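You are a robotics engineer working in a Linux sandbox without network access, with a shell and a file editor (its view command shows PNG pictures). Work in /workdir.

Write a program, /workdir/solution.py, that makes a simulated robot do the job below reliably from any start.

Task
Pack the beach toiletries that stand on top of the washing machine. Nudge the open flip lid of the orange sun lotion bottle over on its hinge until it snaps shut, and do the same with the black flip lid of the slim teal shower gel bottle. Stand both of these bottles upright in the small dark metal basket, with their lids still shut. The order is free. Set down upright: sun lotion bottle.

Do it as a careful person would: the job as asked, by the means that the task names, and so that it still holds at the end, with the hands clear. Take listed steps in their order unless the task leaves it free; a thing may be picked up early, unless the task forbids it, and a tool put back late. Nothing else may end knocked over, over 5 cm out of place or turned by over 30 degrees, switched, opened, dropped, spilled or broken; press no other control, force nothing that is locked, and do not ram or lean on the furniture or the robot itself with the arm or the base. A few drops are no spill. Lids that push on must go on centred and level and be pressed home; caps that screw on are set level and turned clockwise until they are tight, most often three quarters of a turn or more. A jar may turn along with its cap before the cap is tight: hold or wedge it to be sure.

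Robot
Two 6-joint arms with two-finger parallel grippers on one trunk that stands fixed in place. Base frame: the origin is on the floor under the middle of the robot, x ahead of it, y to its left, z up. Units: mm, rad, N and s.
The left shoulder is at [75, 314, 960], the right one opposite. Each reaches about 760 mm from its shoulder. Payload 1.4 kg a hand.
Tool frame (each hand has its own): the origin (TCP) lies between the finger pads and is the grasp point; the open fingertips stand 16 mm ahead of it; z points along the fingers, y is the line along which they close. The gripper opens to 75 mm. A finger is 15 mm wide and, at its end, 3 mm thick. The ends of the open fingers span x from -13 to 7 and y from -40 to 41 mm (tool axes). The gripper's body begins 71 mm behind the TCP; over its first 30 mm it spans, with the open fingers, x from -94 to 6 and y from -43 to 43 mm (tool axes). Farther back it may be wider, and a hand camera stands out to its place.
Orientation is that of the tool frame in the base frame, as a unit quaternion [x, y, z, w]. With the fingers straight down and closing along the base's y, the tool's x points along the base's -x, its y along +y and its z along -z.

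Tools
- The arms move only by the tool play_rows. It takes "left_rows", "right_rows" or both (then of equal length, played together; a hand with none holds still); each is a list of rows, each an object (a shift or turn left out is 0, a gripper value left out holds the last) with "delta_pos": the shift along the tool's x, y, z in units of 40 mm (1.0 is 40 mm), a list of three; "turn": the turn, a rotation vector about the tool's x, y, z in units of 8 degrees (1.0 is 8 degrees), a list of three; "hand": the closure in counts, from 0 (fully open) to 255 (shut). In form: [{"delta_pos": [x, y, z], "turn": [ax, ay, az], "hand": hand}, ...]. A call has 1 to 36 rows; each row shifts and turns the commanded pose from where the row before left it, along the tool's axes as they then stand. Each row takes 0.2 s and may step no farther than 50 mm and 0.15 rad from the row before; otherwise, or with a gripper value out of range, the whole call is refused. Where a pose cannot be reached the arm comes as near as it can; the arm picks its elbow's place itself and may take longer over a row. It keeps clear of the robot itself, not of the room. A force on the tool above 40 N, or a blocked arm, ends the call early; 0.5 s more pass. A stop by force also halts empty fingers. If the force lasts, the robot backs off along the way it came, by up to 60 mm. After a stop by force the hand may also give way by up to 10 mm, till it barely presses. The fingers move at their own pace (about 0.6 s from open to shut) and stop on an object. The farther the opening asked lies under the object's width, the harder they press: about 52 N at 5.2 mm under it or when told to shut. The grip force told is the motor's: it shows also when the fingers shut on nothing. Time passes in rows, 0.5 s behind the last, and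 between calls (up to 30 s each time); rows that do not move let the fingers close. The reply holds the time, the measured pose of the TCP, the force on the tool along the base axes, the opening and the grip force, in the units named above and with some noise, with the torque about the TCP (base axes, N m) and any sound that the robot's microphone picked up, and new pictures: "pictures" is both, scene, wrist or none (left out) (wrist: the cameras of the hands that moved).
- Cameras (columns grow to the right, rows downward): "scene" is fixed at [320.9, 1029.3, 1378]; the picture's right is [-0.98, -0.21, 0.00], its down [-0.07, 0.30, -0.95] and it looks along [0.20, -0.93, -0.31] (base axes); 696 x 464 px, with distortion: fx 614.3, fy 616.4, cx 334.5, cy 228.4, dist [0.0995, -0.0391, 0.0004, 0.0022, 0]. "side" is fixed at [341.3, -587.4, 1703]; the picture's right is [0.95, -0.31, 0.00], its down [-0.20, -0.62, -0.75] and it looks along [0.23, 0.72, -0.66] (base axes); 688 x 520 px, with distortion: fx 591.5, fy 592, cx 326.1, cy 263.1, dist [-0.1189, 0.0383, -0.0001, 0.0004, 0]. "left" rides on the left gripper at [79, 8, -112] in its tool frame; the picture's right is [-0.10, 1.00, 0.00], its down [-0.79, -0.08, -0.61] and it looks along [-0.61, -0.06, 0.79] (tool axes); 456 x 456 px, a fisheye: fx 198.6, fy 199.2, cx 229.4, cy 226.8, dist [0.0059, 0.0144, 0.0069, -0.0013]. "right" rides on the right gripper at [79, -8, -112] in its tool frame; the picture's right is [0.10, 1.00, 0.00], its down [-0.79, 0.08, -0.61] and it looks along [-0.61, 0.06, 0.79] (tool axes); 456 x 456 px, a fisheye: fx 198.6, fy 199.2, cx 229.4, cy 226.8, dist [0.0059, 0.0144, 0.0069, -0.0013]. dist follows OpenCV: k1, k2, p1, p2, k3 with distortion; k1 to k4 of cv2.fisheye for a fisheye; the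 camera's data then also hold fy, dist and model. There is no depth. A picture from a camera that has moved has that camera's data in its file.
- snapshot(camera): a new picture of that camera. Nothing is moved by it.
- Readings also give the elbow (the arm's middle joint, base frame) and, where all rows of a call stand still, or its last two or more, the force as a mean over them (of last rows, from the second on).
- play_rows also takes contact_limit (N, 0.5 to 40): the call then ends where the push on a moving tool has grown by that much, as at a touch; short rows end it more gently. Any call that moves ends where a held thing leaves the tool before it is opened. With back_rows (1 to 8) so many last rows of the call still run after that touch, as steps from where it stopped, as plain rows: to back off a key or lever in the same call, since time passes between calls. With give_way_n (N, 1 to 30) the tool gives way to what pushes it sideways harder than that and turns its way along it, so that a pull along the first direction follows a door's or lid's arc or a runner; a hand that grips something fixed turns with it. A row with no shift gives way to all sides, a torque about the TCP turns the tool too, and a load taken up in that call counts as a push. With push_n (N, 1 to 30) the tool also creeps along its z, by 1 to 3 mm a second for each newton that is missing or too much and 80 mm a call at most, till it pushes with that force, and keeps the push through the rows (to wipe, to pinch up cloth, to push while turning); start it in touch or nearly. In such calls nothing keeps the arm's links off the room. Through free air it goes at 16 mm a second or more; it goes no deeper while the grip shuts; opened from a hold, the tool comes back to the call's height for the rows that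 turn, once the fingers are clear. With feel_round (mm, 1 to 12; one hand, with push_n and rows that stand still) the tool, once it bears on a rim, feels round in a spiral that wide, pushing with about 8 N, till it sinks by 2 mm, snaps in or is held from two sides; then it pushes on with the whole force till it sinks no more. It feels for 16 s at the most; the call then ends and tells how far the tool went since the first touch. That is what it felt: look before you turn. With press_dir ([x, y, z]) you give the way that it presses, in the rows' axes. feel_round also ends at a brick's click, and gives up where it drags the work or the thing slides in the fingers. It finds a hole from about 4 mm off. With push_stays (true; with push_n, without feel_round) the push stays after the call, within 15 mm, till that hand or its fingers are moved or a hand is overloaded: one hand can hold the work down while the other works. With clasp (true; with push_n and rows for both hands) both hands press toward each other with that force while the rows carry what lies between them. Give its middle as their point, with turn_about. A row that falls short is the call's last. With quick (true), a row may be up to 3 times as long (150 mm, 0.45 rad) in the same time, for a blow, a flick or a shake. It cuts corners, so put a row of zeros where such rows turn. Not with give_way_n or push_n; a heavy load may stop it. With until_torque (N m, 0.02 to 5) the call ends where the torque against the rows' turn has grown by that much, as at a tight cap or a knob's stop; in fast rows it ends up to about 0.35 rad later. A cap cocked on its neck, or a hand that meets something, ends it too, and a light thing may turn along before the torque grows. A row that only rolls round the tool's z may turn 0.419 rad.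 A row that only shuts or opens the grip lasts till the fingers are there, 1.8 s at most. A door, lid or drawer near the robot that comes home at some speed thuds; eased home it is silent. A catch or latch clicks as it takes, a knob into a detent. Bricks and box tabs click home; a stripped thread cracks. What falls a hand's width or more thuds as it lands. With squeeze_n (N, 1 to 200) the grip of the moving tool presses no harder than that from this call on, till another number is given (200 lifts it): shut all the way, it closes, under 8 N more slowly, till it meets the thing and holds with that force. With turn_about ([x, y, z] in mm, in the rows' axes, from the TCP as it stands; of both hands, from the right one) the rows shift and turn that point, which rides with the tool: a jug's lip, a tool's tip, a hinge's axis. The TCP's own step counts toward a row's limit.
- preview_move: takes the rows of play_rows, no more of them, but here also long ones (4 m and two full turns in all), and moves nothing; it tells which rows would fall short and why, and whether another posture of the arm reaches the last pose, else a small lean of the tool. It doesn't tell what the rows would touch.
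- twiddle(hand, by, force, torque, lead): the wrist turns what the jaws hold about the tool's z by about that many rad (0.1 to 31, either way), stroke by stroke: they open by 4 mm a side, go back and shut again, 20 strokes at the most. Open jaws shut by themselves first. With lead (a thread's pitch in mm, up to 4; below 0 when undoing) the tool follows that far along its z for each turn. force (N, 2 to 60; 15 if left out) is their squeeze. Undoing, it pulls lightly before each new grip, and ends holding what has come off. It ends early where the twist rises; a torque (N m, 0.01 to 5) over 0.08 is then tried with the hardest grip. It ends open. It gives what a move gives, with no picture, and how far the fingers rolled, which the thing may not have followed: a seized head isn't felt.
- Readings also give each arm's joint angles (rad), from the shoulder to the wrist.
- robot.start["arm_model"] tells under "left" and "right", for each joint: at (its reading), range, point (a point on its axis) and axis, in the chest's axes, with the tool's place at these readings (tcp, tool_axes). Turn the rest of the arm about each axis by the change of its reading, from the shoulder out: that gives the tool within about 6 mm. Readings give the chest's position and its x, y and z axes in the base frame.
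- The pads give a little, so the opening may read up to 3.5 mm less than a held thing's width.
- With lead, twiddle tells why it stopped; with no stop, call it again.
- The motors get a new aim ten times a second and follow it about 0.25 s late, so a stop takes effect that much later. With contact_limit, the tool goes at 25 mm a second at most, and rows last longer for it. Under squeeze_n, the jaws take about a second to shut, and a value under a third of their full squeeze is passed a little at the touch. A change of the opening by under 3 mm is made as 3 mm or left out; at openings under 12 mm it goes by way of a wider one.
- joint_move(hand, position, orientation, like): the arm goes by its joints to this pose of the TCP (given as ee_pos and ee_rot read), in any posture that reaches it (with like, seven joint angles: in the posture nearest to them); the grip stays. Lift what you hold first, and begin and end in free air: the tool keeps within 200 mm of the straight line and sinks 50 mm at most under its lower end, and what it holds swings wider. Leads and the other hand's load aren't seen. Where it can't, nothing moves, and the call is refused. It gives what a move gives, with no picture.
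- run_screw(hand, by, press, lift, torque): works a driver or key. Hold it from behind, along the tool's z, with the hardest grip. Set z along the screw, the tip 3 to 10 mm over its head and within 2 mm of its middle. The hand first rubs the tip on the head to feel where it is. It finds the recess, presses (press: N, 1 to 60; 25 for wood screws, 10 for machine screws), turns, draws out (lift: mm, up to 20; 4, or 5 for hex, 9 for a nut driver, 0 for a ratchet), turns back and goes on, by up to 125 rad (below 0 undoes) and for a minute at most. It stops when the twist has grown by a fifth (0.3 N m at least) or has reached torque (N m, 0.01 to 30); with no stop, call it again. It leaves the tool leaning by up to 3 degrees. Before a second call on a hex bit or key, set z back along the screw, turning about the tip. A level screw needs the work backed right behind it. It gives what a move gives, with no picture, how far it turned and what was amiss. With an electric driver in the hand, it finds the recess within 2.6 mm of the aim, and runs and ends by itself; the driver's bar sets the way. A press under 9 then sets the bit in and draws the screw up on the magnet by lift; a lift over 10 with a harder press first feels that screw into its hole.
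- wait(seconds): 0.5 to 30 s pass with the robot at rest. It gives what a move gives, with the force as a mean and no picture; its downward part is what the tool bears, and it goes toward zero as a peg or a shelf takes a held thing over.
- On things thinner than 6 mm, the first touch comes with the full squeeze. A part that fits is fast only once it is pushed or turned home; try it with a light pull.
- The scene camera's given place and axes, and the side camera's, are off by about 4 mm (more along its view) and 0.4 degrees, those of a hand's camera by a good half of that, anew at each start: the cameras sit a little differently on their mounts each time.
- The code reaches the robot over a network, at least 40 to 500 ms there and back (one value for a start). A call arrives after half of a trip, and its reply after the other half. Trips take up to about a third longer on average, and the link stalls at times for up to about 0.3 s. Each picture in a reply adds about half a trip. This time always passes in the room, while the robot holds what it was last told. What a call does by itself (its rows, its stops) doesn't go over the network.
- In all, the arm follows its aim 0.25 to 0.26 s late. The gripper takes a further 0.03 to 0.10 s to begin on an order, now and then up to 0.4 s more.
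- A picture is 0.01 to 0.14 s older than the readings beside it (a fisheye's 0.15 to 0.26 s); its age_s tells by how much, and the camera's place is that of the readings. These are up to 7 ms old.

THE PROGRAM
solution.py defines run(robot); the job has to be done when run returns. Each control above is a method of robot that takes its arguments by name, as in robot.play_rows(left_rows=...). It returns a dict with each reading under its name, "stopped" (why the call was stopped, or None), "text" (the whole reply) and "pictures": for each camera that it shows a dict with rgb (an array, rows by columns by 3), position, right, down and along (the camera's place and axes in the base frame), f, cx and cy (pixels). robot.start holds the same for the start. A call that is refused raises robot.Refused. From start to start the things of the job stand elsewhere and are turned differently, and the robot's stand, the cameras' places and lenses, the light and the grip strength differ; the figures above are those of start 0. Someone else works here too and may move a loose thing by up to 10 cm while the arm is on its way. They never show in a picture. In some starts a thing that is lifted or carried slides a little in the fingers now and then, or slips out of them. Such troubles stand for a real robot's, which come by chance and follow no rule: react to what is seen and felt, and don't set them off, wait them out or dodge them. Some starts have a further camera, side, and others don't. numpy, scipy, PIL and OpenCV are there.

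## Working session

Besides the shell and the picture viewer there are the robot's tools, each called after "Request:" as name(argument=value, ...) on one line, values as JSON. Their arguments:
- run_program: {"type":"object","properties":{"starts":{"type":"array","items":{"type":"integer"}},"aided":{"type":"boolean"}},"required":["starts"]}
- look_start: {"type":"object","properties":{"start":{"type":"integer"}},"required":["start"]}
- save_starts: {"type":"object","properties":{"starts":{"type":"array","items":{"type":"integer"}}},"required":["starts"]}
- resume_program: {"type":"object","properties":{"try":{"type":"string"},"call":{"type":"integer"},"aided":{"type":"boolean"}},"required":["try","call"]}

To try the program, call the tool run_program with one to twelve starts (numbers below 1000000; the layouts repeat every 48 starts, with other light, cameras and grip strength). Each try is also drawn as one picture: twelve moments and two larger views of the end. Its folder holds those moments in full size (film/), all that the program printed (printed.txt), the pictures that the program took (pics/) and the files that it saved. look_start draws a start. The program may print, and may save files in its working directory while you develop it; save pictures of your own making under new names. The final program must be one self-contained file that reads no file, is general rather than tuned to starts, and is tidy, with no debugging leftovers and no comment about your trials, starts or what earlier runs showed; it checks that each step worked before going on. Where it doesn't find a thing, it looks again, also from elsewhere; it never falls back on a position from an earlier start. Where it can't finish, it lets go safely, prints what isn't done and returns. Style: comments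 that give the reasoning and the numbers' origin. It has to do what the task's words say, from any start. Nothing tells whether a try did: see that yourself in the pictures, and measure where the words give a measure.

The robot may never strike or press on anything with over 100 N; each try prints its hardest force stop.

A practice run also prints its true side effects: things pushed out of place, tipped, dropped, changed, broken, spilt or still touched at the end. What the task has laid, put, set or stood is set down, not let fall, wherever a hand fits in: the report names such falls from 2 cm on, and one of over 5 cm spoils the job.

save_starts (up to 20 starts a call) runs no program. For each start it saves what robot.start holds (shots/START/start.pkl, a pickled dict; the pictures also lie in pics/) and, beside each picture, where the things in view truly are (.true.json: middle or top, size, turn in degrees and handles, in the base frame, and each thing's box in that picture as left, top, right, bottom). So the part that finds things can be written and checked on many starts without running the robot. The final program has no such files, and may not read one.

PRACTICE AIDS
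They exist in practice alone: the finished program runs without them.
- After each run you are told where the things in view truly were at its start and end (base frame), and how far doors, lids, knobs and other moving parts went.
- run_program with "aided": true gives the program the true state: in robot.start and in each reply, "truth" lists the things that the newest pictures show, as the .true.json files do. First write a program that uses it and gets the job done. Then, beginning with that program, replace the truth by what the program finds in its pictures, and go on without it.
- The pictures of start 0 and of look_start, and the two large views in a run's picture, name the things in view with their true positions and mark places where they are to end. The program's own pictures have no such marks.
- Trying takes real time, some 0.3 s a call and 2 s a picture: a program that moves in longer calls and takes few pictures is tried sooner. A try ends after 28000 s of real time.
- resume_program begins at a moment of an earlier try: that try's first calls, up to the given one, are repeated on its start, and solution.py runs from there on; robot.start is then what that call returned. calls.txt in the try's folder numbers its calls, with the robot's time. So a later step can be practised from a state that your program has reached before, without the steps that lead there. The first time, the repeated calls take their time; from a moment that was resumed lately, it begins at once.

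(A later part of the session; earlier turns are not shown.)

View /workdir/dev/m1.png

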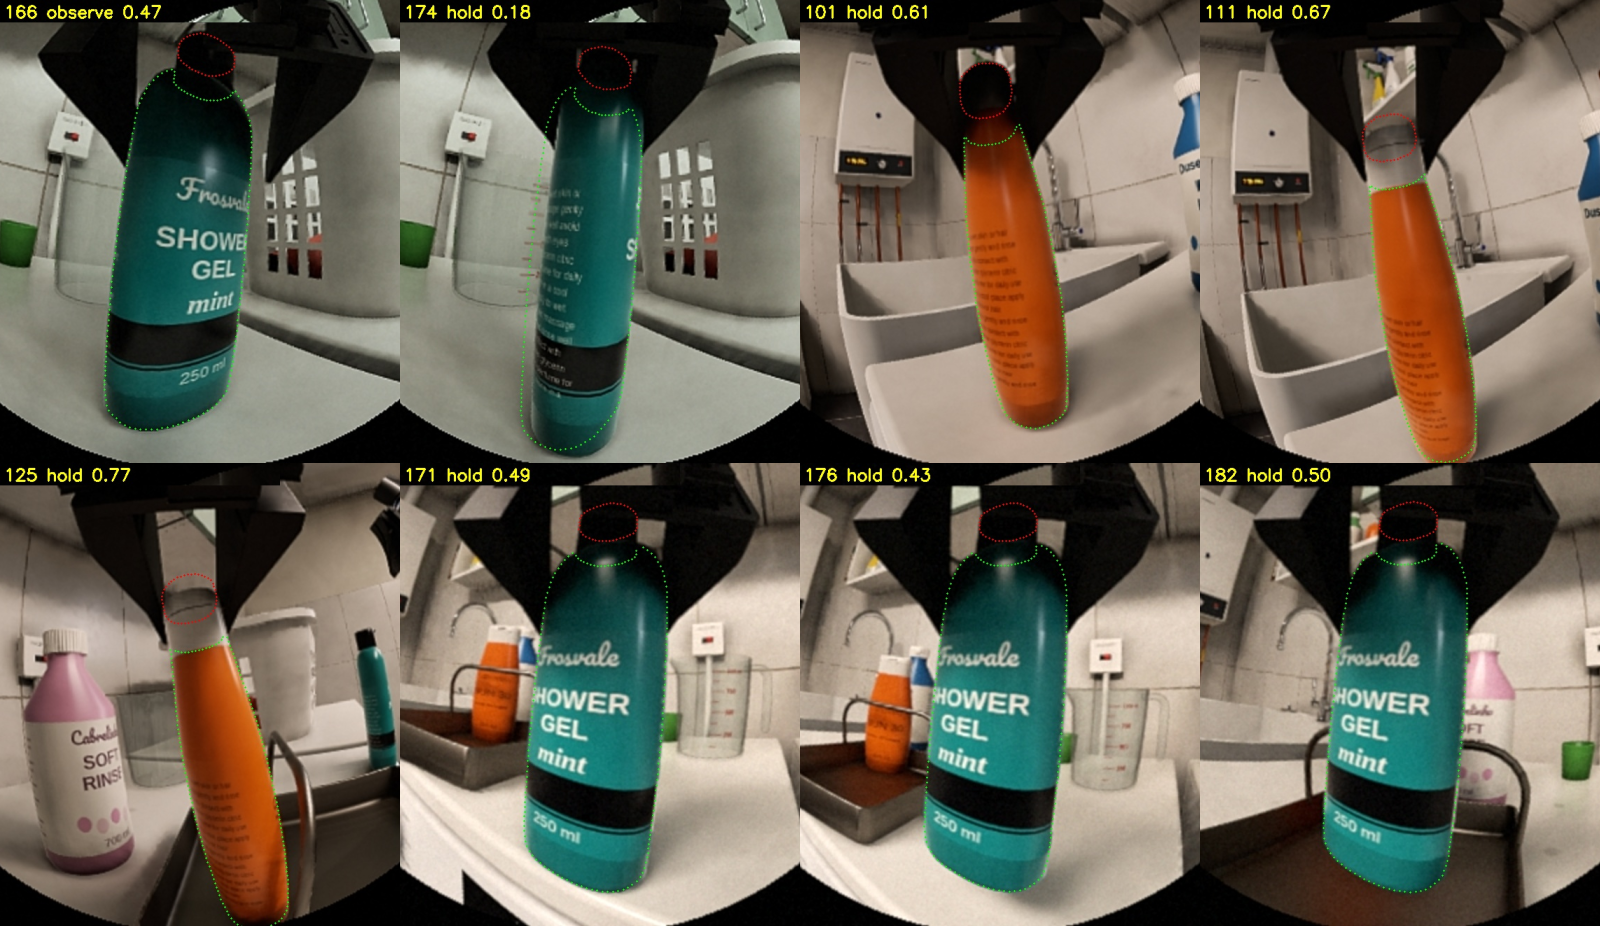

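```bash
cd /workdir; ls; wc -l src/*.py dev/*.py; cat mk.sh; cat src/a_base.py src/b_vision.py
```

```text
__pycache__
dev
mk.sh
pics
runs
shots
solution.py
src
src_old
start0
   115 src/a_base.py
   202 src/b_vision.py
   167 src/c_things.py
   141 src/d_arm.py
   395 src/e_task.py
    26 dev/common.py
    24 dev/e1.py
    21 dev/e2.py
    24 dev/e3.py
    11 dev/e4.py
    79 dev/e5.py
    82 dev/e6.py
    23 dev/e7.py
     9 dev/lay.py
    63 dev/lib0.py
     9 dev/mont.py
    43 dev/off.py
    29 dev/rec.py
    25 dev/run1.py
    81 dev/shapefit.py
    12 dev/summ.py
     6 dev/t1.py
    24 dev/t10.py
     7 dev/t11.py
     9 dev/t12.py
    25 dev/t2.py
    28 dev/t3.py
    22 dev/t4.py
    26 dev/t5.py
     9 dev/t6.py
    10 dev/t7.py
    13 dev/t8.py
    12 dev/t9.py
   126 dev/vis.py
    15 dev/z1.py
     7 dev/z2.py
    19 dev/z3.py
    27 dev/z4.py
    27 dev/z5.py
    30 dev/z6.py
    10 dev/z7.py
  2033 total
#!/bin/sh
cd /workdir; cat src/[a-z]*.py dev/rec.py dev/run1.py > solution.py; python3 -m py_compile solution.py
import cv2
import numpy as np
from scipy.spatial import ConvexHull
from scipy.spatial.transform import Rotation

UP = np.array([0.0, 0.0, 1.0])
WORKTOP = 850.0   # standard appliance height; only the first guess, each close look measures it


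class Setback(Exception):
    """A step did not work; the job is looked at afresh and the step is tried again."""


# ------------------------------------------------------------------ geometry

def unit(v):
    v = np.asarray(v, float)
    return v / np.maximum(np.linalg.norm(v, axis=-1, keepdims=True), 1e-12)


def rot(v):
    return Rotation.from_rotvec(v).as_matrix()


def rotvec(R):
    return Rotation.from_matrix(R).as_rotvec()


def spin(degrees):
    return rot(UP * np.radians(degrees))


def pose(R, p):
    """A 4 x 4 pose, or a stack of them."""
    T = np.zeros(np.broadcast_shapes(np.shape(R)[:-2], np.shape(p)[:-1]) + (4, 4))
    T[..., :3, :3], T[..., :3, 3], T[..., 3, 3] = R, p, 1
    return T


def place(T, points):
    return np.asarray(points, float) @ T[:3, :3].T + T[:3, 3]


def shifted(T, by):
    return pose(T[..., :3, :3], T[..., :3, 3] + by)


def between(a, b, shares):
    """Poses on the straight way from a to b."""
    turn = rotvec(a[:3, :3].T @ b[:3, :3])
    shares = np.asarray(shares, float)[..., None]
    return pose(a[:3, :3] @ rot(shares * turn), a[:3, 3] + shares * (b[:3, 3] - a[:3, 3]))


def distance(a, b):
    """From pose to pose in mm, where a radian counts like 300 mm."""
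    return max(np.linalg.norm(a[:3, 3] - b[:3, 3]), 300 * np.linalg.norm(rotvec(a[:3, :3].T @ b[:3, :3])))


def line(poses, pace):
    """Poses at most pace mm apart, from behind the first one through all the others."""
    counts = [1 + int(distance(a, b) / pace) for a, b in zip(poses, poses[1:])]
    return np.vstack([between(a, b, np.arange(1, n + 1) / n) for a, b, n in zip(poses, poses[1:], counts)])


def heading(v):
    return np.degrees(np.arctan2(v[1], v[0]))


def lean(T):
    """Degrees between a thing's own z and the vertical."""
    return np.degrees(np.arccos(np.clip(T[2, 2], -1, 1)))


def aim(yaw, pitch, roll=0.0):
    """Tool axes with the fingers heading for yaw, pitch degrees under level, the camera below."""
    fingers_down = np.diag([-1.0, 1.0, -1.0])
    return spin(yaw) @ rot([0, np.radians(pitch - 90), 0]) @ fingers_down @ spin(roll)


def oval(a, b, z, power=2.4, n=48):
    """A level superellipse; 2.4 is the squareness of the bottles' sections."""
    t = (np.arange(n) + 0.5) * 2 * np.pi / n
    x, y = (np.sign(c) * np.abs(c) ** (2 / power) for c in (np.cos(t), np.sin(t)))
    return np.stack([a * x, b * y, np.full(n, z)], -1)


def box(xs, ys, zs):
    return np.array([[x, y, z] for x in xs for y in ys for z in zs], float)


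def finger(side, opening):
    """Corners of one finger in tool axes: a triangular plate, 3 mm thick at its end, 24 at its root."""
    outline = [(7, 16, 3), (-11, 16, 3), (7, -55, 24), (-94, -55, 24), (7, -68, 24), (-94, -68, 24)]
    return np.array([[x, side * (opening / 2 + y), z] for x, z, thick in outline for y in (0, thick)])


PALM = box((-94, 7), (-43, 43), (-66, -101))
WRIST = box((-74, -14), (-30, 30), (-101, -200))
CAMERA = box((-14, 93), (-20, 20), (-98, -128))   # with its stalk


def hand_parts(opening):
    return [finger(-1, opening), finger(1, opening), PALM, WRIST, CAMERA]


def gaps(goals, parts, points):
    """For each tool pose, how far the points stay from the convex parts (tool axes), at the least."""
    least = np.full(len(goals), np.inf)
    for part in parts:
        faces = np.unique(ConvexHull(part).equations.round(5), axis=0)
        normals = np.float32(faces[:, :3] @ np.swapaxes(goals[:, :3, :3], 1, 2))
        offsets = np.float32(faces[:, 3:] - normals @ goals[:, :3, 3:])
        least = np.minimum(least, (normals @ np.float32(points.T) + offsets).max(1).min(1))
    return least


# ------------------------------------------------------------------ pictures

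def sample(image, uv):
    """Bilinear samples of an image at any array of pixel positions; 0 outside it."""
    points = np.asarray(uv, np.float32).reshape(-1, 2)
    padded = np.vstack([points, np.zeros((-len(points) % 512, 2), np.float32)])
    values = cv2.remap(image, padded.reshape(-1, 512, 2), None, cv2.INTER_LINEAR)
    values = values.reshape(len(padded), *image.shape[2:])[:len(points)]
    return values.reshape(np.shape(uv)[:-1] + image.shape[2:])


class View:
    """One picture with its camera. `free` is 1 where the picture shows the room."""

    def __init__(self, picture):
        self.rgb = np.ascontiguousarray(picture["rgb"]).astype(np.uint8)
        self.colour = self.rgb.astype(np.float32)
        self.grey = self.colour.mean(2)
        self.hsv = cv2.cvtColor(cv2.GaussianBlur(self.colour, (0, 0), 0.8) / 255, cv2.COLOR_RGB2HSV)
        self.pos = np.array(picture["position"], float)
        u, _, vt = np.linalg.svd(np.array([picture[k] for k in ("right", "down", "along")], float).T)
        self.R = u @ vt
        self.f = np.array([picture["f"], picture.get("fy", picture["f"])], float)
        self.c = np.array([picture["cx"], picture["cy"]], float)
        self.dist = np.r_[picture.get("dist", []), np.zeros(5)][:5]
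        self.fisheye = picture.get("model") == "fisheye"
        self.free = np.zeros(self.grey.shape, np.float32)
        self.free[3:-3, 3:-3] = 1
        if self.fisheye:
            rows, columns = np.indices(self.grey.shape)
            self.free *= np.hypot(columns - self.c[0], rows - self.c[1]) < min(self.grey.shape) / 2 - 6

    def pixels(self, q):
        """Pixels of points given in the camera's own axes (OpenCV's two lens models)."""
        k = self.dist
        if self.fisheye:
            r = np.hypot(q[..., 0], q[..., 1]) + 1e-9
            t = np.minimum(np.arctan2(r, q[..., 2]), 1.9)
            t = t * np.polyval([k[3], k[2], k[1], k[0], 1], t * t)
            return self.c + self.f * q[..., :2] * (t / r)[..., None]
        x, y = (np.clip(q[..., i] / np.maximum(q[..., 2], 1e-6), -1.1, 1.1) for i in (0, 1))
        r2 = x * x + y * y
        g = np.polyval([k[4], k[1], k[0], 1], r2)
        return self.c + self.f * np.stack([x * g + 2 * k[2] * x * y + k[3] * (r2 + 2 * x * x),
                                           y * g + 2 * k[3] * x * y + k[2] * (r2 + 2 * y * y)], -1)

    def project(self, points):
        return self.pixels((np.asarray(points, float) - self.pos) @ self.R)

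    def flat(self, points, centre):
        """Points as an ideal camera here would see them, aimed at centre: mm at its distance."""
        w = unit(centre - self.pos)
        a = unit(np.cross(w, self.R[:, 1]))
        d = points - self.pos
        scale = np.linalg.norm(centre - self.pos) / np.maximum(d @ w, 1)
        return (np.stack([d @ a, d @ np.cross(w, a)], -1) * scale[:, None]).astype(np.float32)

    def outline(self, corners):
        """Points in space along the outline of a convex body, and their outward normals in pixels."""
        centre = corners.mean(0)
        a = corners[cv2.convexHull(self.flat(corners, centre), returnPoints=False)[:, 0]]
        b = np.roll(a, -1, 0)
        run = np.r_[0, np.cumsum(np.linalg.norm(self.project(b) - self.project(a), axis=1) + 1e-6)]
        count = int(np.clip(run[-1] / 2.5, 24, 160))
        at = (np.arange(count) + 0.5) * run[-1] / count
        k = np.searchsorted(run, at) - 1
        points = a[k] + (b - a)[k] * ((at - run[k]) / np.diff(run)[k])[:, None]
        uv = self.project(points)
        normals = unit(self.project(points + 0.2 * unit(b - a)[k]) - uv) @ [[0, -1], [1, 0]]
        return points, normals * np.sign(np.sum(normals * (uv - self.project(centre))))

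    def depth_in(self, points, corners):
        """How many mm the points lie inside the outline of a convex body (below 0: outside)."""
        centre = corners.mean(0)
        hull = cv2.convexHull(self.flat(corners, centre))[:, 0]
        outward = unit(np.roll(hull, -1, 0) - hull) @ [[0, -1], [1, 0]]
        return -((self.flat(points, centre)[:, None] - hull) * outward).sum(-1).max(1)

    def hide(self, corners):
        """Marks the picture of a convex body as not showing the room."""
        polygon = np.round(self.project(self.outline(corners)[0])).astype(np.int32)
        cv2.fillPoly(self.free, [polygon], 0)
        cv2.polylines(self.free, [polygon], True, 0, 5)

    def shows(self, points):
        return sample(self.free, self.project(points)) > 0.9

    def tint(self, hue, spread, saturation):
        """0 to 1 for each pixel: how well it matches a strong colour."""
        h, s, v = np.moveaxis(self.hsv, 2, 0)
        return (np.clip((spread - np.abs((h - hue + 180) % 360 - 180)) / 6, 0, 1)
                * np.clip((s - saturation) / 0.12, 0, 1) * np.clip((v - 0.07) / 0.05, 0, 1))


def seek_edges(view, image, points, normals, reach):
    """Along each normal, within reach pixels: where the image falls most steeply, and by how much.

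    Of a colour image any change counts. Nearer edges are preferred.
    """
    step = max(0.5, reach / 8)
    s = np.arange(-np.ceil(reach / step) - 2, np.ceil(reach / step) + 3) * step
    line = view.project(points)[:, None] + s[:, None] * normals[:, None]
    along = (normals @ [[0, -1], [1, 0]])[:, None]
    profile = np.mean([sample(image, line + o * along) for o in (-0.8, 0, 0.8)], 0)
    fall, s = profile[:, :-4] - profile[:, 4:], s[2:-2]
    if fall.ndim == 3:
        fall = np.linalg.norm(fall, axis=-1)
    k = np.clip((fall * np.exp(-0.5 * (s / reach) ** 2)).argmax(1), 1, len(s) - 2)
    a, b, c = (fall[np.arange(len(k)), k + i] for i in (-1, 0, 1))
    offset = s[k] + step / 2 * np.clip((a - c) / np.minimum(a - 2 * b + c, -1e-6), -1, 1)
    return offset, b * ((b >= a) & (b >= c))


def straight_lines(view):
    """The two end rays of each straight line in a fisheye picture, found in five unbent cut-outs."""
    f, half = 260.0, 200
    rows, columns = np.mgrid[-half:half + 1, -half:half + 1]
    grid = np.stack([columns / f, rows / f, np.ones(rows.shape)], -1)
    detector = cv2.createLineSegmentDetector(cv2.LSD_REFINE_STD, 0.8, 0.6, 1.0)
    ends = [np.zeros((0, 2, 3))]
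    for turn in ((0, 0, 0), (0.5, 0.6, 0), (0.5, -0.6, 0), (-0.5, 0.65, 0), (-0.5, -0.65, 0)):
        uv = view.pixels(grid @ rot(turn).T).astype(np.float32)
        found = detector.detect(cv2.remap(view.grey.astype(np.uint8), uv, None, cv2.INTER_CUBIC))[0]
        if found is not None:
            xy = (found.reshape(-1, 2, 2) - half) / f
            ends.append(unit(np.dstack([xy, np.ones((len(xy), 2))])) @ rot(turn).T)
    a, b = np.moveaxis(np.vstack(ends), 1, 0)
    keep = np.linalg.norm(a - b, axis=1) > 0.07
    for t in (0.1, 0.5, 0.9):
        keep &= sample(view.free, view.pixels(a + t * (b - a))) > 0.5
    return a[keep], b[keep]


def true_axes(view, guesses):
    """A hand camera's true axes, from guesses that may be off by 0.1 rad.

    Tile joints, cupboards and machines run along the base axes, so the camera is turned until
    the planes through their lines hold those axes. Other lines lose their weight as the
    tolerance narrows. The result that most lines agree with wins.
    """
    a, b = straight_lines(view)
    length, normal, middle = np.linalg.norm(a - b, axis=1), unit(np.cross(a, b)), unit(a + b)
    noise = 0.002 + 0.0012 / length   # each end is good to about a quarter of a pixel
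    each, results = np.arange(len(a)), []
    for guess in guesses:
        R = guess
        for slack in np.r_[np.geomspace(0.1, 0.006, 10), np.zeros(4)]:
            lever = np.sqrt(np.maximum(1 - (middle @ R.T) ** 2, 0.05))
            miss = normal @ R.T / lever
            axis = np.abs(miss).argmin(1)
            miss = miss[each, axis]
            J = np.cross(normal @ R.T, np.eye(3)[axis]) / lever[each, axis, None]
            variance = noise ** 2 + slack ** 2
            agreement = 1 / (1 + miss ** 2 / (2 * variance)) ** 2
            weight = agreement * (length / 0.15 if slack else 1) / variance
            H = (J.T * weight) @ J + np.eye(3) / 0.1 ** 2
            R = rot(-np.linalg.solve(H, J.T @ (weight * miss) + rotvec(R @ guess.T) / 0.1 ** 2)) @ R
        results.append((agreement @ length, R))
    return max(results, key=lambda result: result[0])[1]


def fit(thing, T, views, doubt, play):
    """Moves a thing's model from pose T until its outline lies on the edges in all the views.

    doubt: how far T may be off (3 x mm, 3 x degrees, base axes). play: how far each camera may
    stand from its given place (mm). Returns the pose, the thing's pose as each view has it, and
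    for each view the share of the outline that has an edge within a pixel.
    """
    spread = np.r_[doubt[:3], np.radians(doubt[3:]), np.repeat(np.broadcast_to(play, len(views)), 3)]
    x, shares = np.zeros(len(spread)), np.zeros(len(views))

    def posed(i=None):
        now = pose(rot(x[3:6]) @ T[:3, :3], T[:3, 3] + x[:3])
        return now if i is None else shifted(now, x[6 + 3 * i:9 + 3 * i])

    # Edges are sought first as far off as the doubt allows, at last within 2 pixels.
    widest = [max(12, 1.5 * max(doubt[:3]) * view.f[0] / np.linalg.norm(T[:3, 3] + 90 * T[:3, 2] - view.pos))
              for view in views]
    for stage in (1, 0.85, 0.7, 0.55, 0.4, 0.2, 0, 0, 0):
        H = np.diag(1 / spread ** 2)
        g = -H @ x
        for i, view in enumerate(views):
            reach = 2 * (widest[i] / 2) ** stage
            points, normals, offset, found = thing.edges(view, posed(i), reach)
            shown = view.shows(points)
            shares[i] = np.sum(shown & found & (np.abs(offset) < 1)) / max(shown.sum(), 0.4 * len(shown))
            points, normals, offset = (a[shown & found] for a in (points, normals, offset))
            uv = view.project(points)
            slope = np.stack([((view.project(points + 0.1 * e) - uv) * normals).sum(1) / 0.1
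                              for e in np.eye(3)], -1)
            J = np.zeros((len(points), len(x)))
            J[:, :3] = J[:, 6 + 3 * i:9 + 3 * i] = slope
            J[:, 3:6] = np.cross(points - posed(i)[:3, 3], slope)
            scale = max(0.6, reach / 3)
            weight = 1 / (scale ** 2 + offset ** 2)
            weight *= scale ** 2 * weight
            H += (J.T * weight) @ J
            g += J.T @ (weight * offset)
        x += np.linalg.solve(H, g)
    return posed(), [posed(i) for i in range(len(views))], shares
```

```bash
cd /workdir; cat src/c_things.py
```

```text
# ------------------------------------------------------------------ the things

AREA = np.stack(np.meshgrid(np.arange(380.0, 960, 5), np.arange(-520.0, 560, 5), indexing="ij"), -1)


def on_worktop(xy, height=0.0):
    return np.concatenate([xy, np.full(xy.shape[:-1] + (1,), WORKTOP + height)], -1)


def strong(fall, least):
    """Edges that are at least a third as strong as the outline's good ones."""
    return fall > max(least, np.percentile(fall, 75) / 3)


class Bottle:
    """A coloured body with a cap. Own axes: origin under its foot, x along its width."""

    def __init__(self, name, sections, cap, colour, contrast):
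        """sections and cap: (half width, half depth, height), measured off pictures.

        colour: hue, its tolerance and the least saturation. contrast: RGB weights, 0 on any grey.
        """
        self.name, self.colour, self.contrast = name, colour, np.float32(contrast)
        self.sections = np.array([*sections, cap], float)
        self.low, self.shoulder, self.height = sections[0][2], sections[-1][2], cap[2]
        self.body = np.vstack([oval(*section) for section in sections])
        self.cap = np.vstack([oval(cap[0], cap[1], z) for z in (self.shoulder, self.height)])
        a, b, z = self.sections.T
        self.skin = np.vstack([oval(np.interp(h, z, a), np.interp(h, z, b), h, n=12)
                               for h in np.linspace(0, self.height, 12)])
        self.T = None

    def edges(self, view, T, reach):
        """The border of the coloured body: against the room, and against the cap."""
        body, cap = place(T, self.body), place(T, self.cap)
        (a, a_normals), (b, b_normals) = view.outline(body), view.outline(cap)
        bare, seam = view.depth_in(a, cap) < -0.7, view.depth_in(b, body) > 1
        points, normals = np.vstack([a[bare], b[seam]]), np.vstack([a_normals[bare], -b_normals[seam]])
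        offset, fall = seek_edges(view, view.colour @ self.contrast, points, normals, reach)
        return points, normals, offset, strong(fall, 8)

    def likeness(self, view, feet):
        """For each place, up to 1: the colour is there where the body would be, and not around it."""
        tint, across = view.tint(*self.colour), unit(np.cross(feet - view.pos, UP))

        def mean(spots):
            return np.mean([sample(tint, view.project(feet + UP * z + across * y)) for y, z in spots], 0)

        heights, beside = np.linspace(self.low + 6, self.shoulder - 10, 7), self.sections[:, 0].max() + 12
        inside = [(y, z) for y in (-10, 10) for z in heights]
        around = [(y, z) for y in (-beside, beside) for z in heights[[1, 5]]]
        return np.clip(mean(inside) - mean(around + [(0, self.low - 30), (0, self.shoulder + 30)]), 0, 1)

    def guess(self, views):
        """The likeliest place on the worktop, and how many views' worth of colour speak for it."""
        feet = on_worktop(AREA)
        score = sum(self.likeness(view, feet) for view in views)
        return feet[np.unravel_index(score.argmax(), score.shape)], score.max()


class Toiletry(Bottle):
    """A bottle with a flip lid, which is hinged on the +y side of the cap's top rim."""

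    HINGE, LID = 13.0, 8.0   # the hinge's distance from the axis, and the lid's thickness

    def __init__(self, *shape):
        super().__init__(*shape)
        a, b, _ = self.sections[-1]
        self.shut_lid = np.vstack([oval(a - inset, b - inset, self.height + z)
                                   for inset, z in ((0, 0.5), (0, self.LID - 2), (2, self.LID))])
        self.hinge = np.array([0, self.HINGE, self.height])
        self.skin = np.vstack([self.skin, self.shut_lid[-48::6]])
        self.hull = np.vstack([oval(34, 18.5, z, n=12) for z in (0, self.height + self.LID)])
        self.shut = self.packed = False
        self.presses = 0

    def lid(self, angle):
        return (self.shut_lid - self.hinge) @ rot([-np.radians(angle), 0, 0]).T + self.hinge

    def lid_match(self, view, T, angle):
        """The share of the lid's outline, at this angle, along which the picture has an edge."""
        points, normals = view.outline(place(T, self.lid(angle)))
        offset, fall = seek_edges(view, view.colour, points, normals, 2)
        hidden = np.maximum(view.depth_in(points, place(T, self.cap)), view.depth_in(points, place(T, self.body)))
        use = view.shows(points) & (hidden < -1)
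        return np.sum(use * np.clip(fall / 25, 0, 1) * np.exp(-offset ** 2)) / max(use.sum(), 0.3 * len(use))


def toiletries():
    lotion = Toiletry("sun lotion bottle",
                      [(23, 10.5, 0), (26.7, 14.6, 4), (29.2, 16.1, 15), (31.7, 17.2, 35), (32.8, 17.8, 55),
                       (32.3, 17.6, 75), (30.8, 16.9, 95), (27.2, 14.9, 115), (23.7, 12.9, 135.4)],
                      (23.6, 13, 151.6), (21, 19, 0.55), (1, 0, -1))
    gel = Toiletry("shower gel bottle",
                   [(28.8, 15.6, 0), (31.5, 17.2, 4), (32.7, 17.7, 12), (32.7, 17.7, 133), (30.4, 16.6, 143.5),
                    (26.3, 14.6, 150.5), (19.8, 13.4, 154.5), (16.2, 12.6, 155.9)],
                   (16.2, 12.6, 171.8), (178, 22, 0.35), (-1, 0.7, 0.3))
    return [lotion, gel]


def detergents():
    """The two tall bottles at the back, which are only kept clear of. Their colour begins above the label."""
    shape = [(39, 39, 128), (39, 39, 143), (17, 17, 183)], (19, 19, 203)
    return [Bottle("blue bottle", *shape, (210, 18, 0.35), (-1, 0, 1)),
            Bottle("pink bottle", *shape, (335, 26, 0.1), (0.6, -1, 0.4))]


class Basket:
    """The tray. Own axes: origin under its middle, y along its length, handle on the -y side."""

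    name = "basket"
    HALF = np.array([80.0, 100.0])
    WALL, FLOOR, RIM = 3.0, 4.0, 35.0
    HANDLE_Y, HANDLE_TOP = -25.0, 103.0

    def __init__(self):
        t = np.linspace(0, np.pi / 2, 5)
        arc = np.stack([np.cos(t), np.sin(t)], -1)
        corner = self.HALF - 10 + 10 * arc
        self.tray = np.array([[sx * x, sy * y, z] for x, y in corner for sx in (-1, 1) for sy in (-1, 1)
                              for z in (1, self.RIM)])
        # The wire's middle line: a leg, a bend of 40 mm radius and a straight top, mirrored.
        half = np.vstack([[[79, 42], [79, 51]], [39, 60] + 40 * arc, [[28, 100], [17, 100], [6, 100]]])
        arch = np.vstack([half, half[::-1] * [-1, 1]])
        self.handle = np.insert(arch, 1, self.HANDLE_Y, axis=1)
        rim = box((-1, 1), (-1, 1), [1])[[0, 1, 3, 2, 0]] * [*(self.HALF - self.WALL), self.RIM]
        self.skin = np.vstack([self.handle, *(np.linspace(a, b, 16) for a, b in zip(rim, rim[1:]))])
        self.T = None

    def edges(self, view, T, reach):
        points, normals = view.outline(place(T, self.tray))
        offset, fall = seek_edges(view, -view.grey, points, normals, reach)
        return points, normals, offset, strong(fall, 15)

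    def guesses(self, views):
        """Poses at which a dark rectangle with a light surround lies on the worktop, best first."""
        dark, seen = 0, 1e-3
        for view in views:
            uv = view.project(on_worktop(AREA, self.RIM / 2))
            grey, free = sample(view.grey, uv), sample(view.free, uv) > 0.9
            if free.any():
                dark = dark + free * np.clip(1.5 - 2.2 * grey / np.percentile(grey[free], 80), 0, 1)
                seen = seen + free
        grid = np.stack(np.mgrid[-36:37, -36:37], -1) * 5.0
        found = []
        for yaw in range(0, 180, 10):
            beyond = (np.abs(grid @ spin(yaw)[:2, :2]) - self.HALF).max(-1)
            inside, around = beyond < 0, (beyond > 10) & (beyond < 45)
            score = cv2.filter2D(np.float32(dark / seen), -1, inside / inside.sum() - around / around.sum())
            best = np.unravel_index(score.argmax(), score.shape)
            found.append((score[best], pose(spin(yaw), on_worktop(AREA[best]))))
        return [T for _, T in sorted(found, key=lambda item: -item[0])]

    def handle_match(self, view, T):
        """How clearly a thin line, darker or lighter than both its sides, runs along the handle."""
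        points = place(T, self.handle)
        uv = view.project(points)
        normals = unit(np.gradient(uv, axis=0)) @ [[0, -1], [1, 0]]
        gap = 1.5 + 4 * view.f[0] / np.linalg.norm(points - view.pos, axis=1)
        light = np.log(view.grey + 20)
        best = 0
        for shift in (-1.5, -0.75, 0, 0.75, 1.5):
            a, b, c = (sample(light, uv + normals * (shift + k * gap)[:, None]) for k in (-1, 0, 1))
            best = np.maximum(best, np.maximum(np.minimum(a, c) - b, b - np.maximum(a, c)))
        return np.mean(np.clip(best / 0.2, 0, 1) * view.shows(points))
```

```bash
cd /workdir; cat src/d_arm.py; cat dev/rec.py dev/run1.py
```

```text
# ------------------------------------------------------------------ the arms

class Arm:
    """One arm. Goals are true tool axes with TCP positions as the motors read them.

    The readings are some degrees and millimetres off. Each look measures the turn (`twist`), and
    things are measured from this hand's camera, so that the shift drops out.
    """

    JOINTS = [0, 1, 3, 4, 5, 6]   # the third of the seven readings is a fixed dummy
    STIFFNESS = np.array([80e3, 80e3, 80e3, 10e3, 10e3, 10e3])   # N mm per rad that a joint trails its aim
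    STRAIGHT = 0.38               # the least bend of the elbow that the robot accepts, with a little to spare

    def __init__(self, robot, name):
        self.robot, self.name, self.side = robot, name, 1 if name == "left" else -1
        model, chest = robot.start["arm_model"][name], np.array(robot.start["chest position"])
        self.zero, self.limits, self.axes, self.pivots = (
            np.array(model[key], float)[self.JOINTS] for key in ("at", "range", "axis", "point"))
        self.axes, self.pivots = unit(self.axes), self.pivots + chest
        self.limits[2, 0] = self.STRAIGHT
        u, _, vt = np.linalg.svd(np.array(model["tool_axes"]).T)
        self.zero_tool = pose(u @ vt, model["tcp"] + chest)
        self.twist, self.heard = np.eye(3), ""
        self.note(robot.start)
        self.command = self.read.copy()

    def note(self, reply):
        def get(key):
            return np.array(reply[f"{self.name}_{key}"], float)

        self.read = pose(Rotation.from_quat(get("ee_rot")).as_matrix(), get("ee_pos"))
        self.joints, self.opening = get("joint angles")[self.JOINTS], float(get("gripper_width"))
        self.heard += str(reply.get("heard", ""))

    @property
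    def tool(self):
        return pose(self.read[:3, :3] @ self.twist, self.read[:3, 3])

    def as_read(self, goal):
        return pose(goal[..., :3, :3] @ self.twist.T, goal[..., :3, 3])

    def radial(self, point):
        """The heading from the shoulder to a point."""
        return heading(point - self.pivots[0])

    def forward(self, joints):
        """Tool poses and Jacobians for rows of joint angles; a radian counts like 200 mm."""
        R, p, axes, pivots = np.tile(np.eye(3), (len(joints), 1, 1)), 0, [], []
        for axis, pivot, turn in zip(self.axes, self.pivots, (joints - self.zero).T):
            axes.append(R @ axis)
            pivots.append(R @ pivot + p)
            R = R @ rot(turn[:, None] * axis)
            p = pivots[-1] - R @ pivot
        T, axes = pose(R, p) @ self.zero_tool, np.array(axes)
        return T, np.dstack([np.cross(axes, T[:, :3, 3] - pivots), 200 * axes]).transpose(1, 2, 0)

    @staticmethod
    def miss(wanted, T):
        return np.hstack([wanted[:, :3, 3] - T[:, :3, 3],
                          200 * rotvec(wanted[:, :3, :3] @ np.swapaxes(T[:, :3, :3], 1, 2))])

    def solve(self, commands):
        """Joint angles (elbow up) for a stack of poses, and whether each is reached."""
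        joints = np.tile([0, 0.6, 1.4, -0.5, np.pi / 2, 0], (len(commands), 1))
        for _ in range(20):
            T, J = self.forward(joints)
            miss, Jt = self.miss(commands, T), np.swapaxes(J, 1, 2)
            step = np.linalg.solve(Jt @ J + 9 * np.eye(6), Jt @ miss[..., None])[..., 0]
            step /= np.maximum(1, np.abs(step).max(1, keepdims=True) / 0.5)
            joints = np.clip(joints + step, self.limits[:, 0] + 0.02, self.limits[:, 1] - 0.02)
        return joints, np.linalg.norm(miss, axis=1) < 0.5

    def ease(self, goals):
        """For each goal up to 1: the room left for corrections, in reach and at the joints' stops."""
        joints, reached = self.solve(self.as_read(goals))
        room = np.minimum(joints - self.limits[:, 0], self.limits[:, 1] - joints)
        return np.where(reached, np.minimum((room / [0.2, 0.2, 0.45, 0.2, 0.2, 0.2]).min(1), 1), -1)

    def levers(self, joints, point):
        """The torque in each joint for a newton straight down at a point of the tool."""
        T, J = self.forward(joints)
        arm = T[:, :3, :3] @ point
        return -(J[:, 2] + (J[:, 3] * arm[:, 1:2] - J[:, 4] * arm[:, :1]) / 200)

    def play(self, rows, **options):
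        for first in range(0, len(rows), 36):
            reply = self.robot.play_rows(**{f"{self.name}_rows": rows[first:first + 36]}, **options)
            self.note(reply)
            if reply["stopped"] or any("out of reach" in key for key in reply):
                self.command = self.read.copy()
                raise Setback(f"the {self.name} arm fell short: {reply['stopped'] or 'out of reach'}")

    def follow(self, commands, **options):
        """One row for each commanded pose.

        Rows are relative, and the robot shortens those that are out of reach; the commanded pose
        would then be unknown, so such rows are never sent.
        """
        if not self.solve(commands)[1].all():
            raise Setback(f"the {self.name} arm cannot reach that far")
        rows = []
        for command in commands:
            step, self.command = np.linalg.inv(self.command) @ command, command
            rows.append({"delta_pos": (step[:3, 3] / 40).tolist(),
                         "turn": (np.degrees(rotvec(step[:3, :3])) / 8).tolist()})
        self.play(rows, **options)

    def drive(self, commands, pace):
        """Takes the commanded pose through these, pace mm a row."""
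        self.follow(line([self.command, *commands], pace))

    def move(self, *goals, pace=25):
        self.drive([self.as_read(goal) for goal in goals], pace)

    def nudge(self, *goals, gain=1.0, pace=6):
        """Like move, but keeps the command as far ahead of the tool as it is now, against friction and sag."""
        lead = np.linalg.inv(self.read) @ self.command
        self.drive([between(self.read, self.as_read(goal), gain) @ lead for goal in goals], pace)

    def settle(self, goal, within=1.5):
        for _ in range(6):
            if distance(goal, self.tool) < 3 * within and np.linalg.norm((goal - self.tool)[:3, 3]) < within:
                break
            self.nudge(goal, gain=0.75)

    def grip(self, opening, **options):
        self.play([{"hand": int(round(255 * (1 - opening / 75)))}], **options)

    def look(self):
        """A picture from this hand's camera with its true pose. The pause outlasts the picture's age."""
        self.note(self.robot.wait(seconds=0.5))
        view = View(self.robot.snapshot(camera=self.name)["pictures"][self.name])
        mount = np.linalg.inv(self.read) @ pose(view.R, view.pos)
        for part in hand_parts(self.opening)[:4]:
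            view.hide(place(self.read, part))
        view.R = true_axes(view, [view.R, self.tool[:3, :3] @ mount[:3, :3]])
        self.twist = self.read[:3, :3].T @ view.R @ mount[:3, :3].T
        view.pos = place(self.tool, mount[:3, 3])
        return view


# ---- development only
import pickle as _pk, copy as _cp
class Rec:
    def __init__(s, robot):
        s.r=robot; s.start=robot.start; s.Refused=robot.Refused; s.log=[('start',{},robot.start)]; s.truth={}
        s._t(robot.start)
    def _t(s,r):
        for t in r.get('truth',[]) or []: s.truth[t['name']]=t
    def __getattr__(s,n):
        f=getattr(s.r,n)
        def g(**k):
            r=f(**k); s.log.append((n,k,r)); s._t(r)
            extra={a:b for a,b in r.items() if not a.startswith(('left_','right_','chest')) and a not in('stopped','text','time','truth','pictures','taken','stops so far') and 'joints allow' not in a}
            if extra or r.get('stopped'): print('   [call %d t=%s]'%(len(s.log)-1,r.get('time')),extra,r.get('stopped') or '')
            return r
        return g
    def save(s): _pk.dump(s.log,open('log.pkl','wb'))
DBG=[]
def dbg(v,b,T,angle=None,tag=''):
    im=np.ascontiguousarray(v.rgb[:,:,::-1]); k=2
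    im=cv2.resize(im,None,fx=k,fy=k,interpolation=cv2.INTER_CUBIC)
    marks=[(b.edges(v,T,2)[0],(0,255,0))]
    if angle is not None: marks.append((v.outline(place(T,b.lid(angle)))[0],(0,0,255)))
    for pts,col in marks:
        for q in v.project(pts)*k+(k-1)/2: cv2.circle(im,(int(round(q[0])),int(round(q[1]))),1,col,-1)
    im=np.ascontiguousarray(im[::-1,::-1]); cv2.putText(im,tag,(5,25),0,0.8,(0,255,255),2)
    cv2.imwrite('dbg%02d.jpg'%len(DBG),im); DBG.append(tag)

def wrap(a,m=360): return (a+m/2)%m-m/2
LID={'sun lotion bottle':'orange sun lotion bottle flip lid','shower gel bottle':'teal shower gel bottle flip lid'}
LOGF=open('detail.txt','w')
def _log(self,tag,*a):
    R=self.robot; n=len(R.log)-1; r=lambda x,k=1: np.round(x,k).tolist()
    if tag in('basket','survey','observe','hold'):
        b,T,sh,views,own=a; t=R.truth.get('top basket' if b.name=='basket' else b.name); s=f'{tag} {getattr(b,"name","")[:3]} {r(T[:3,3],0)} sh {r(sh,2)}'
        if t:
            if tag=='basket': s+=f' err {r(T[:2,3]-t["top"][:2],0)} yaw {wrap(heading(T[:3,0])-t["yaw"]):.0f}'
            else: s+=f' err {r(place(T,[0,0,b.height/2])-t["centre"],0)} yaw {wrap(heading(T[:3,0])-t["yaw"]):.0f} lean {lean(T):.1f} true tilt {t["tilt"]} foot {t["foot_top_z"][0]} lid {R.truth.get(LID[b.name],{}).get("now")}'
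        if tag in('observe','hold'):
            s+=f' dbg{len(DBG)} lidm {[round(float(b.lid_match(views[0],T@pose(spin(f),[0,0,0]),g)),2) for f,g in((0,80),(180,80),(0,8),(0,0))]}'; dbg(views[0],b,T,0 if b.shut else 80,f'{n} {tag} {sh[0]:.2f}')
    elif tag=='lower':
        t=R.truth.get(a[1].name); s=f'lower {a[0]:.1f}'+(f' foot {t["foot_top_z"][0]} tilt {t["tilt"]}' if t else '')
    elif tag=='place plan': s=f'{tag} {a[0]:.2f} '+('' if a[1] is None else f'{r(a[1][:3,3],0)} yaw {heading(a[1][:3,2]):.0f}')
    else: s=tag+' '+' '.join(x if isinstance(x,str) else str(r(x,2)) for x in a)
    print(n,s,file=LOGF,flush=True)
    if 'plan' in tag: print(n,s)
Job.log=_log
def run(robot):
    robot=Rec(robot)
    try: Job(robot).work()
    except Setback as e: print('SETBACK',e)
    finally: robot.save()
```

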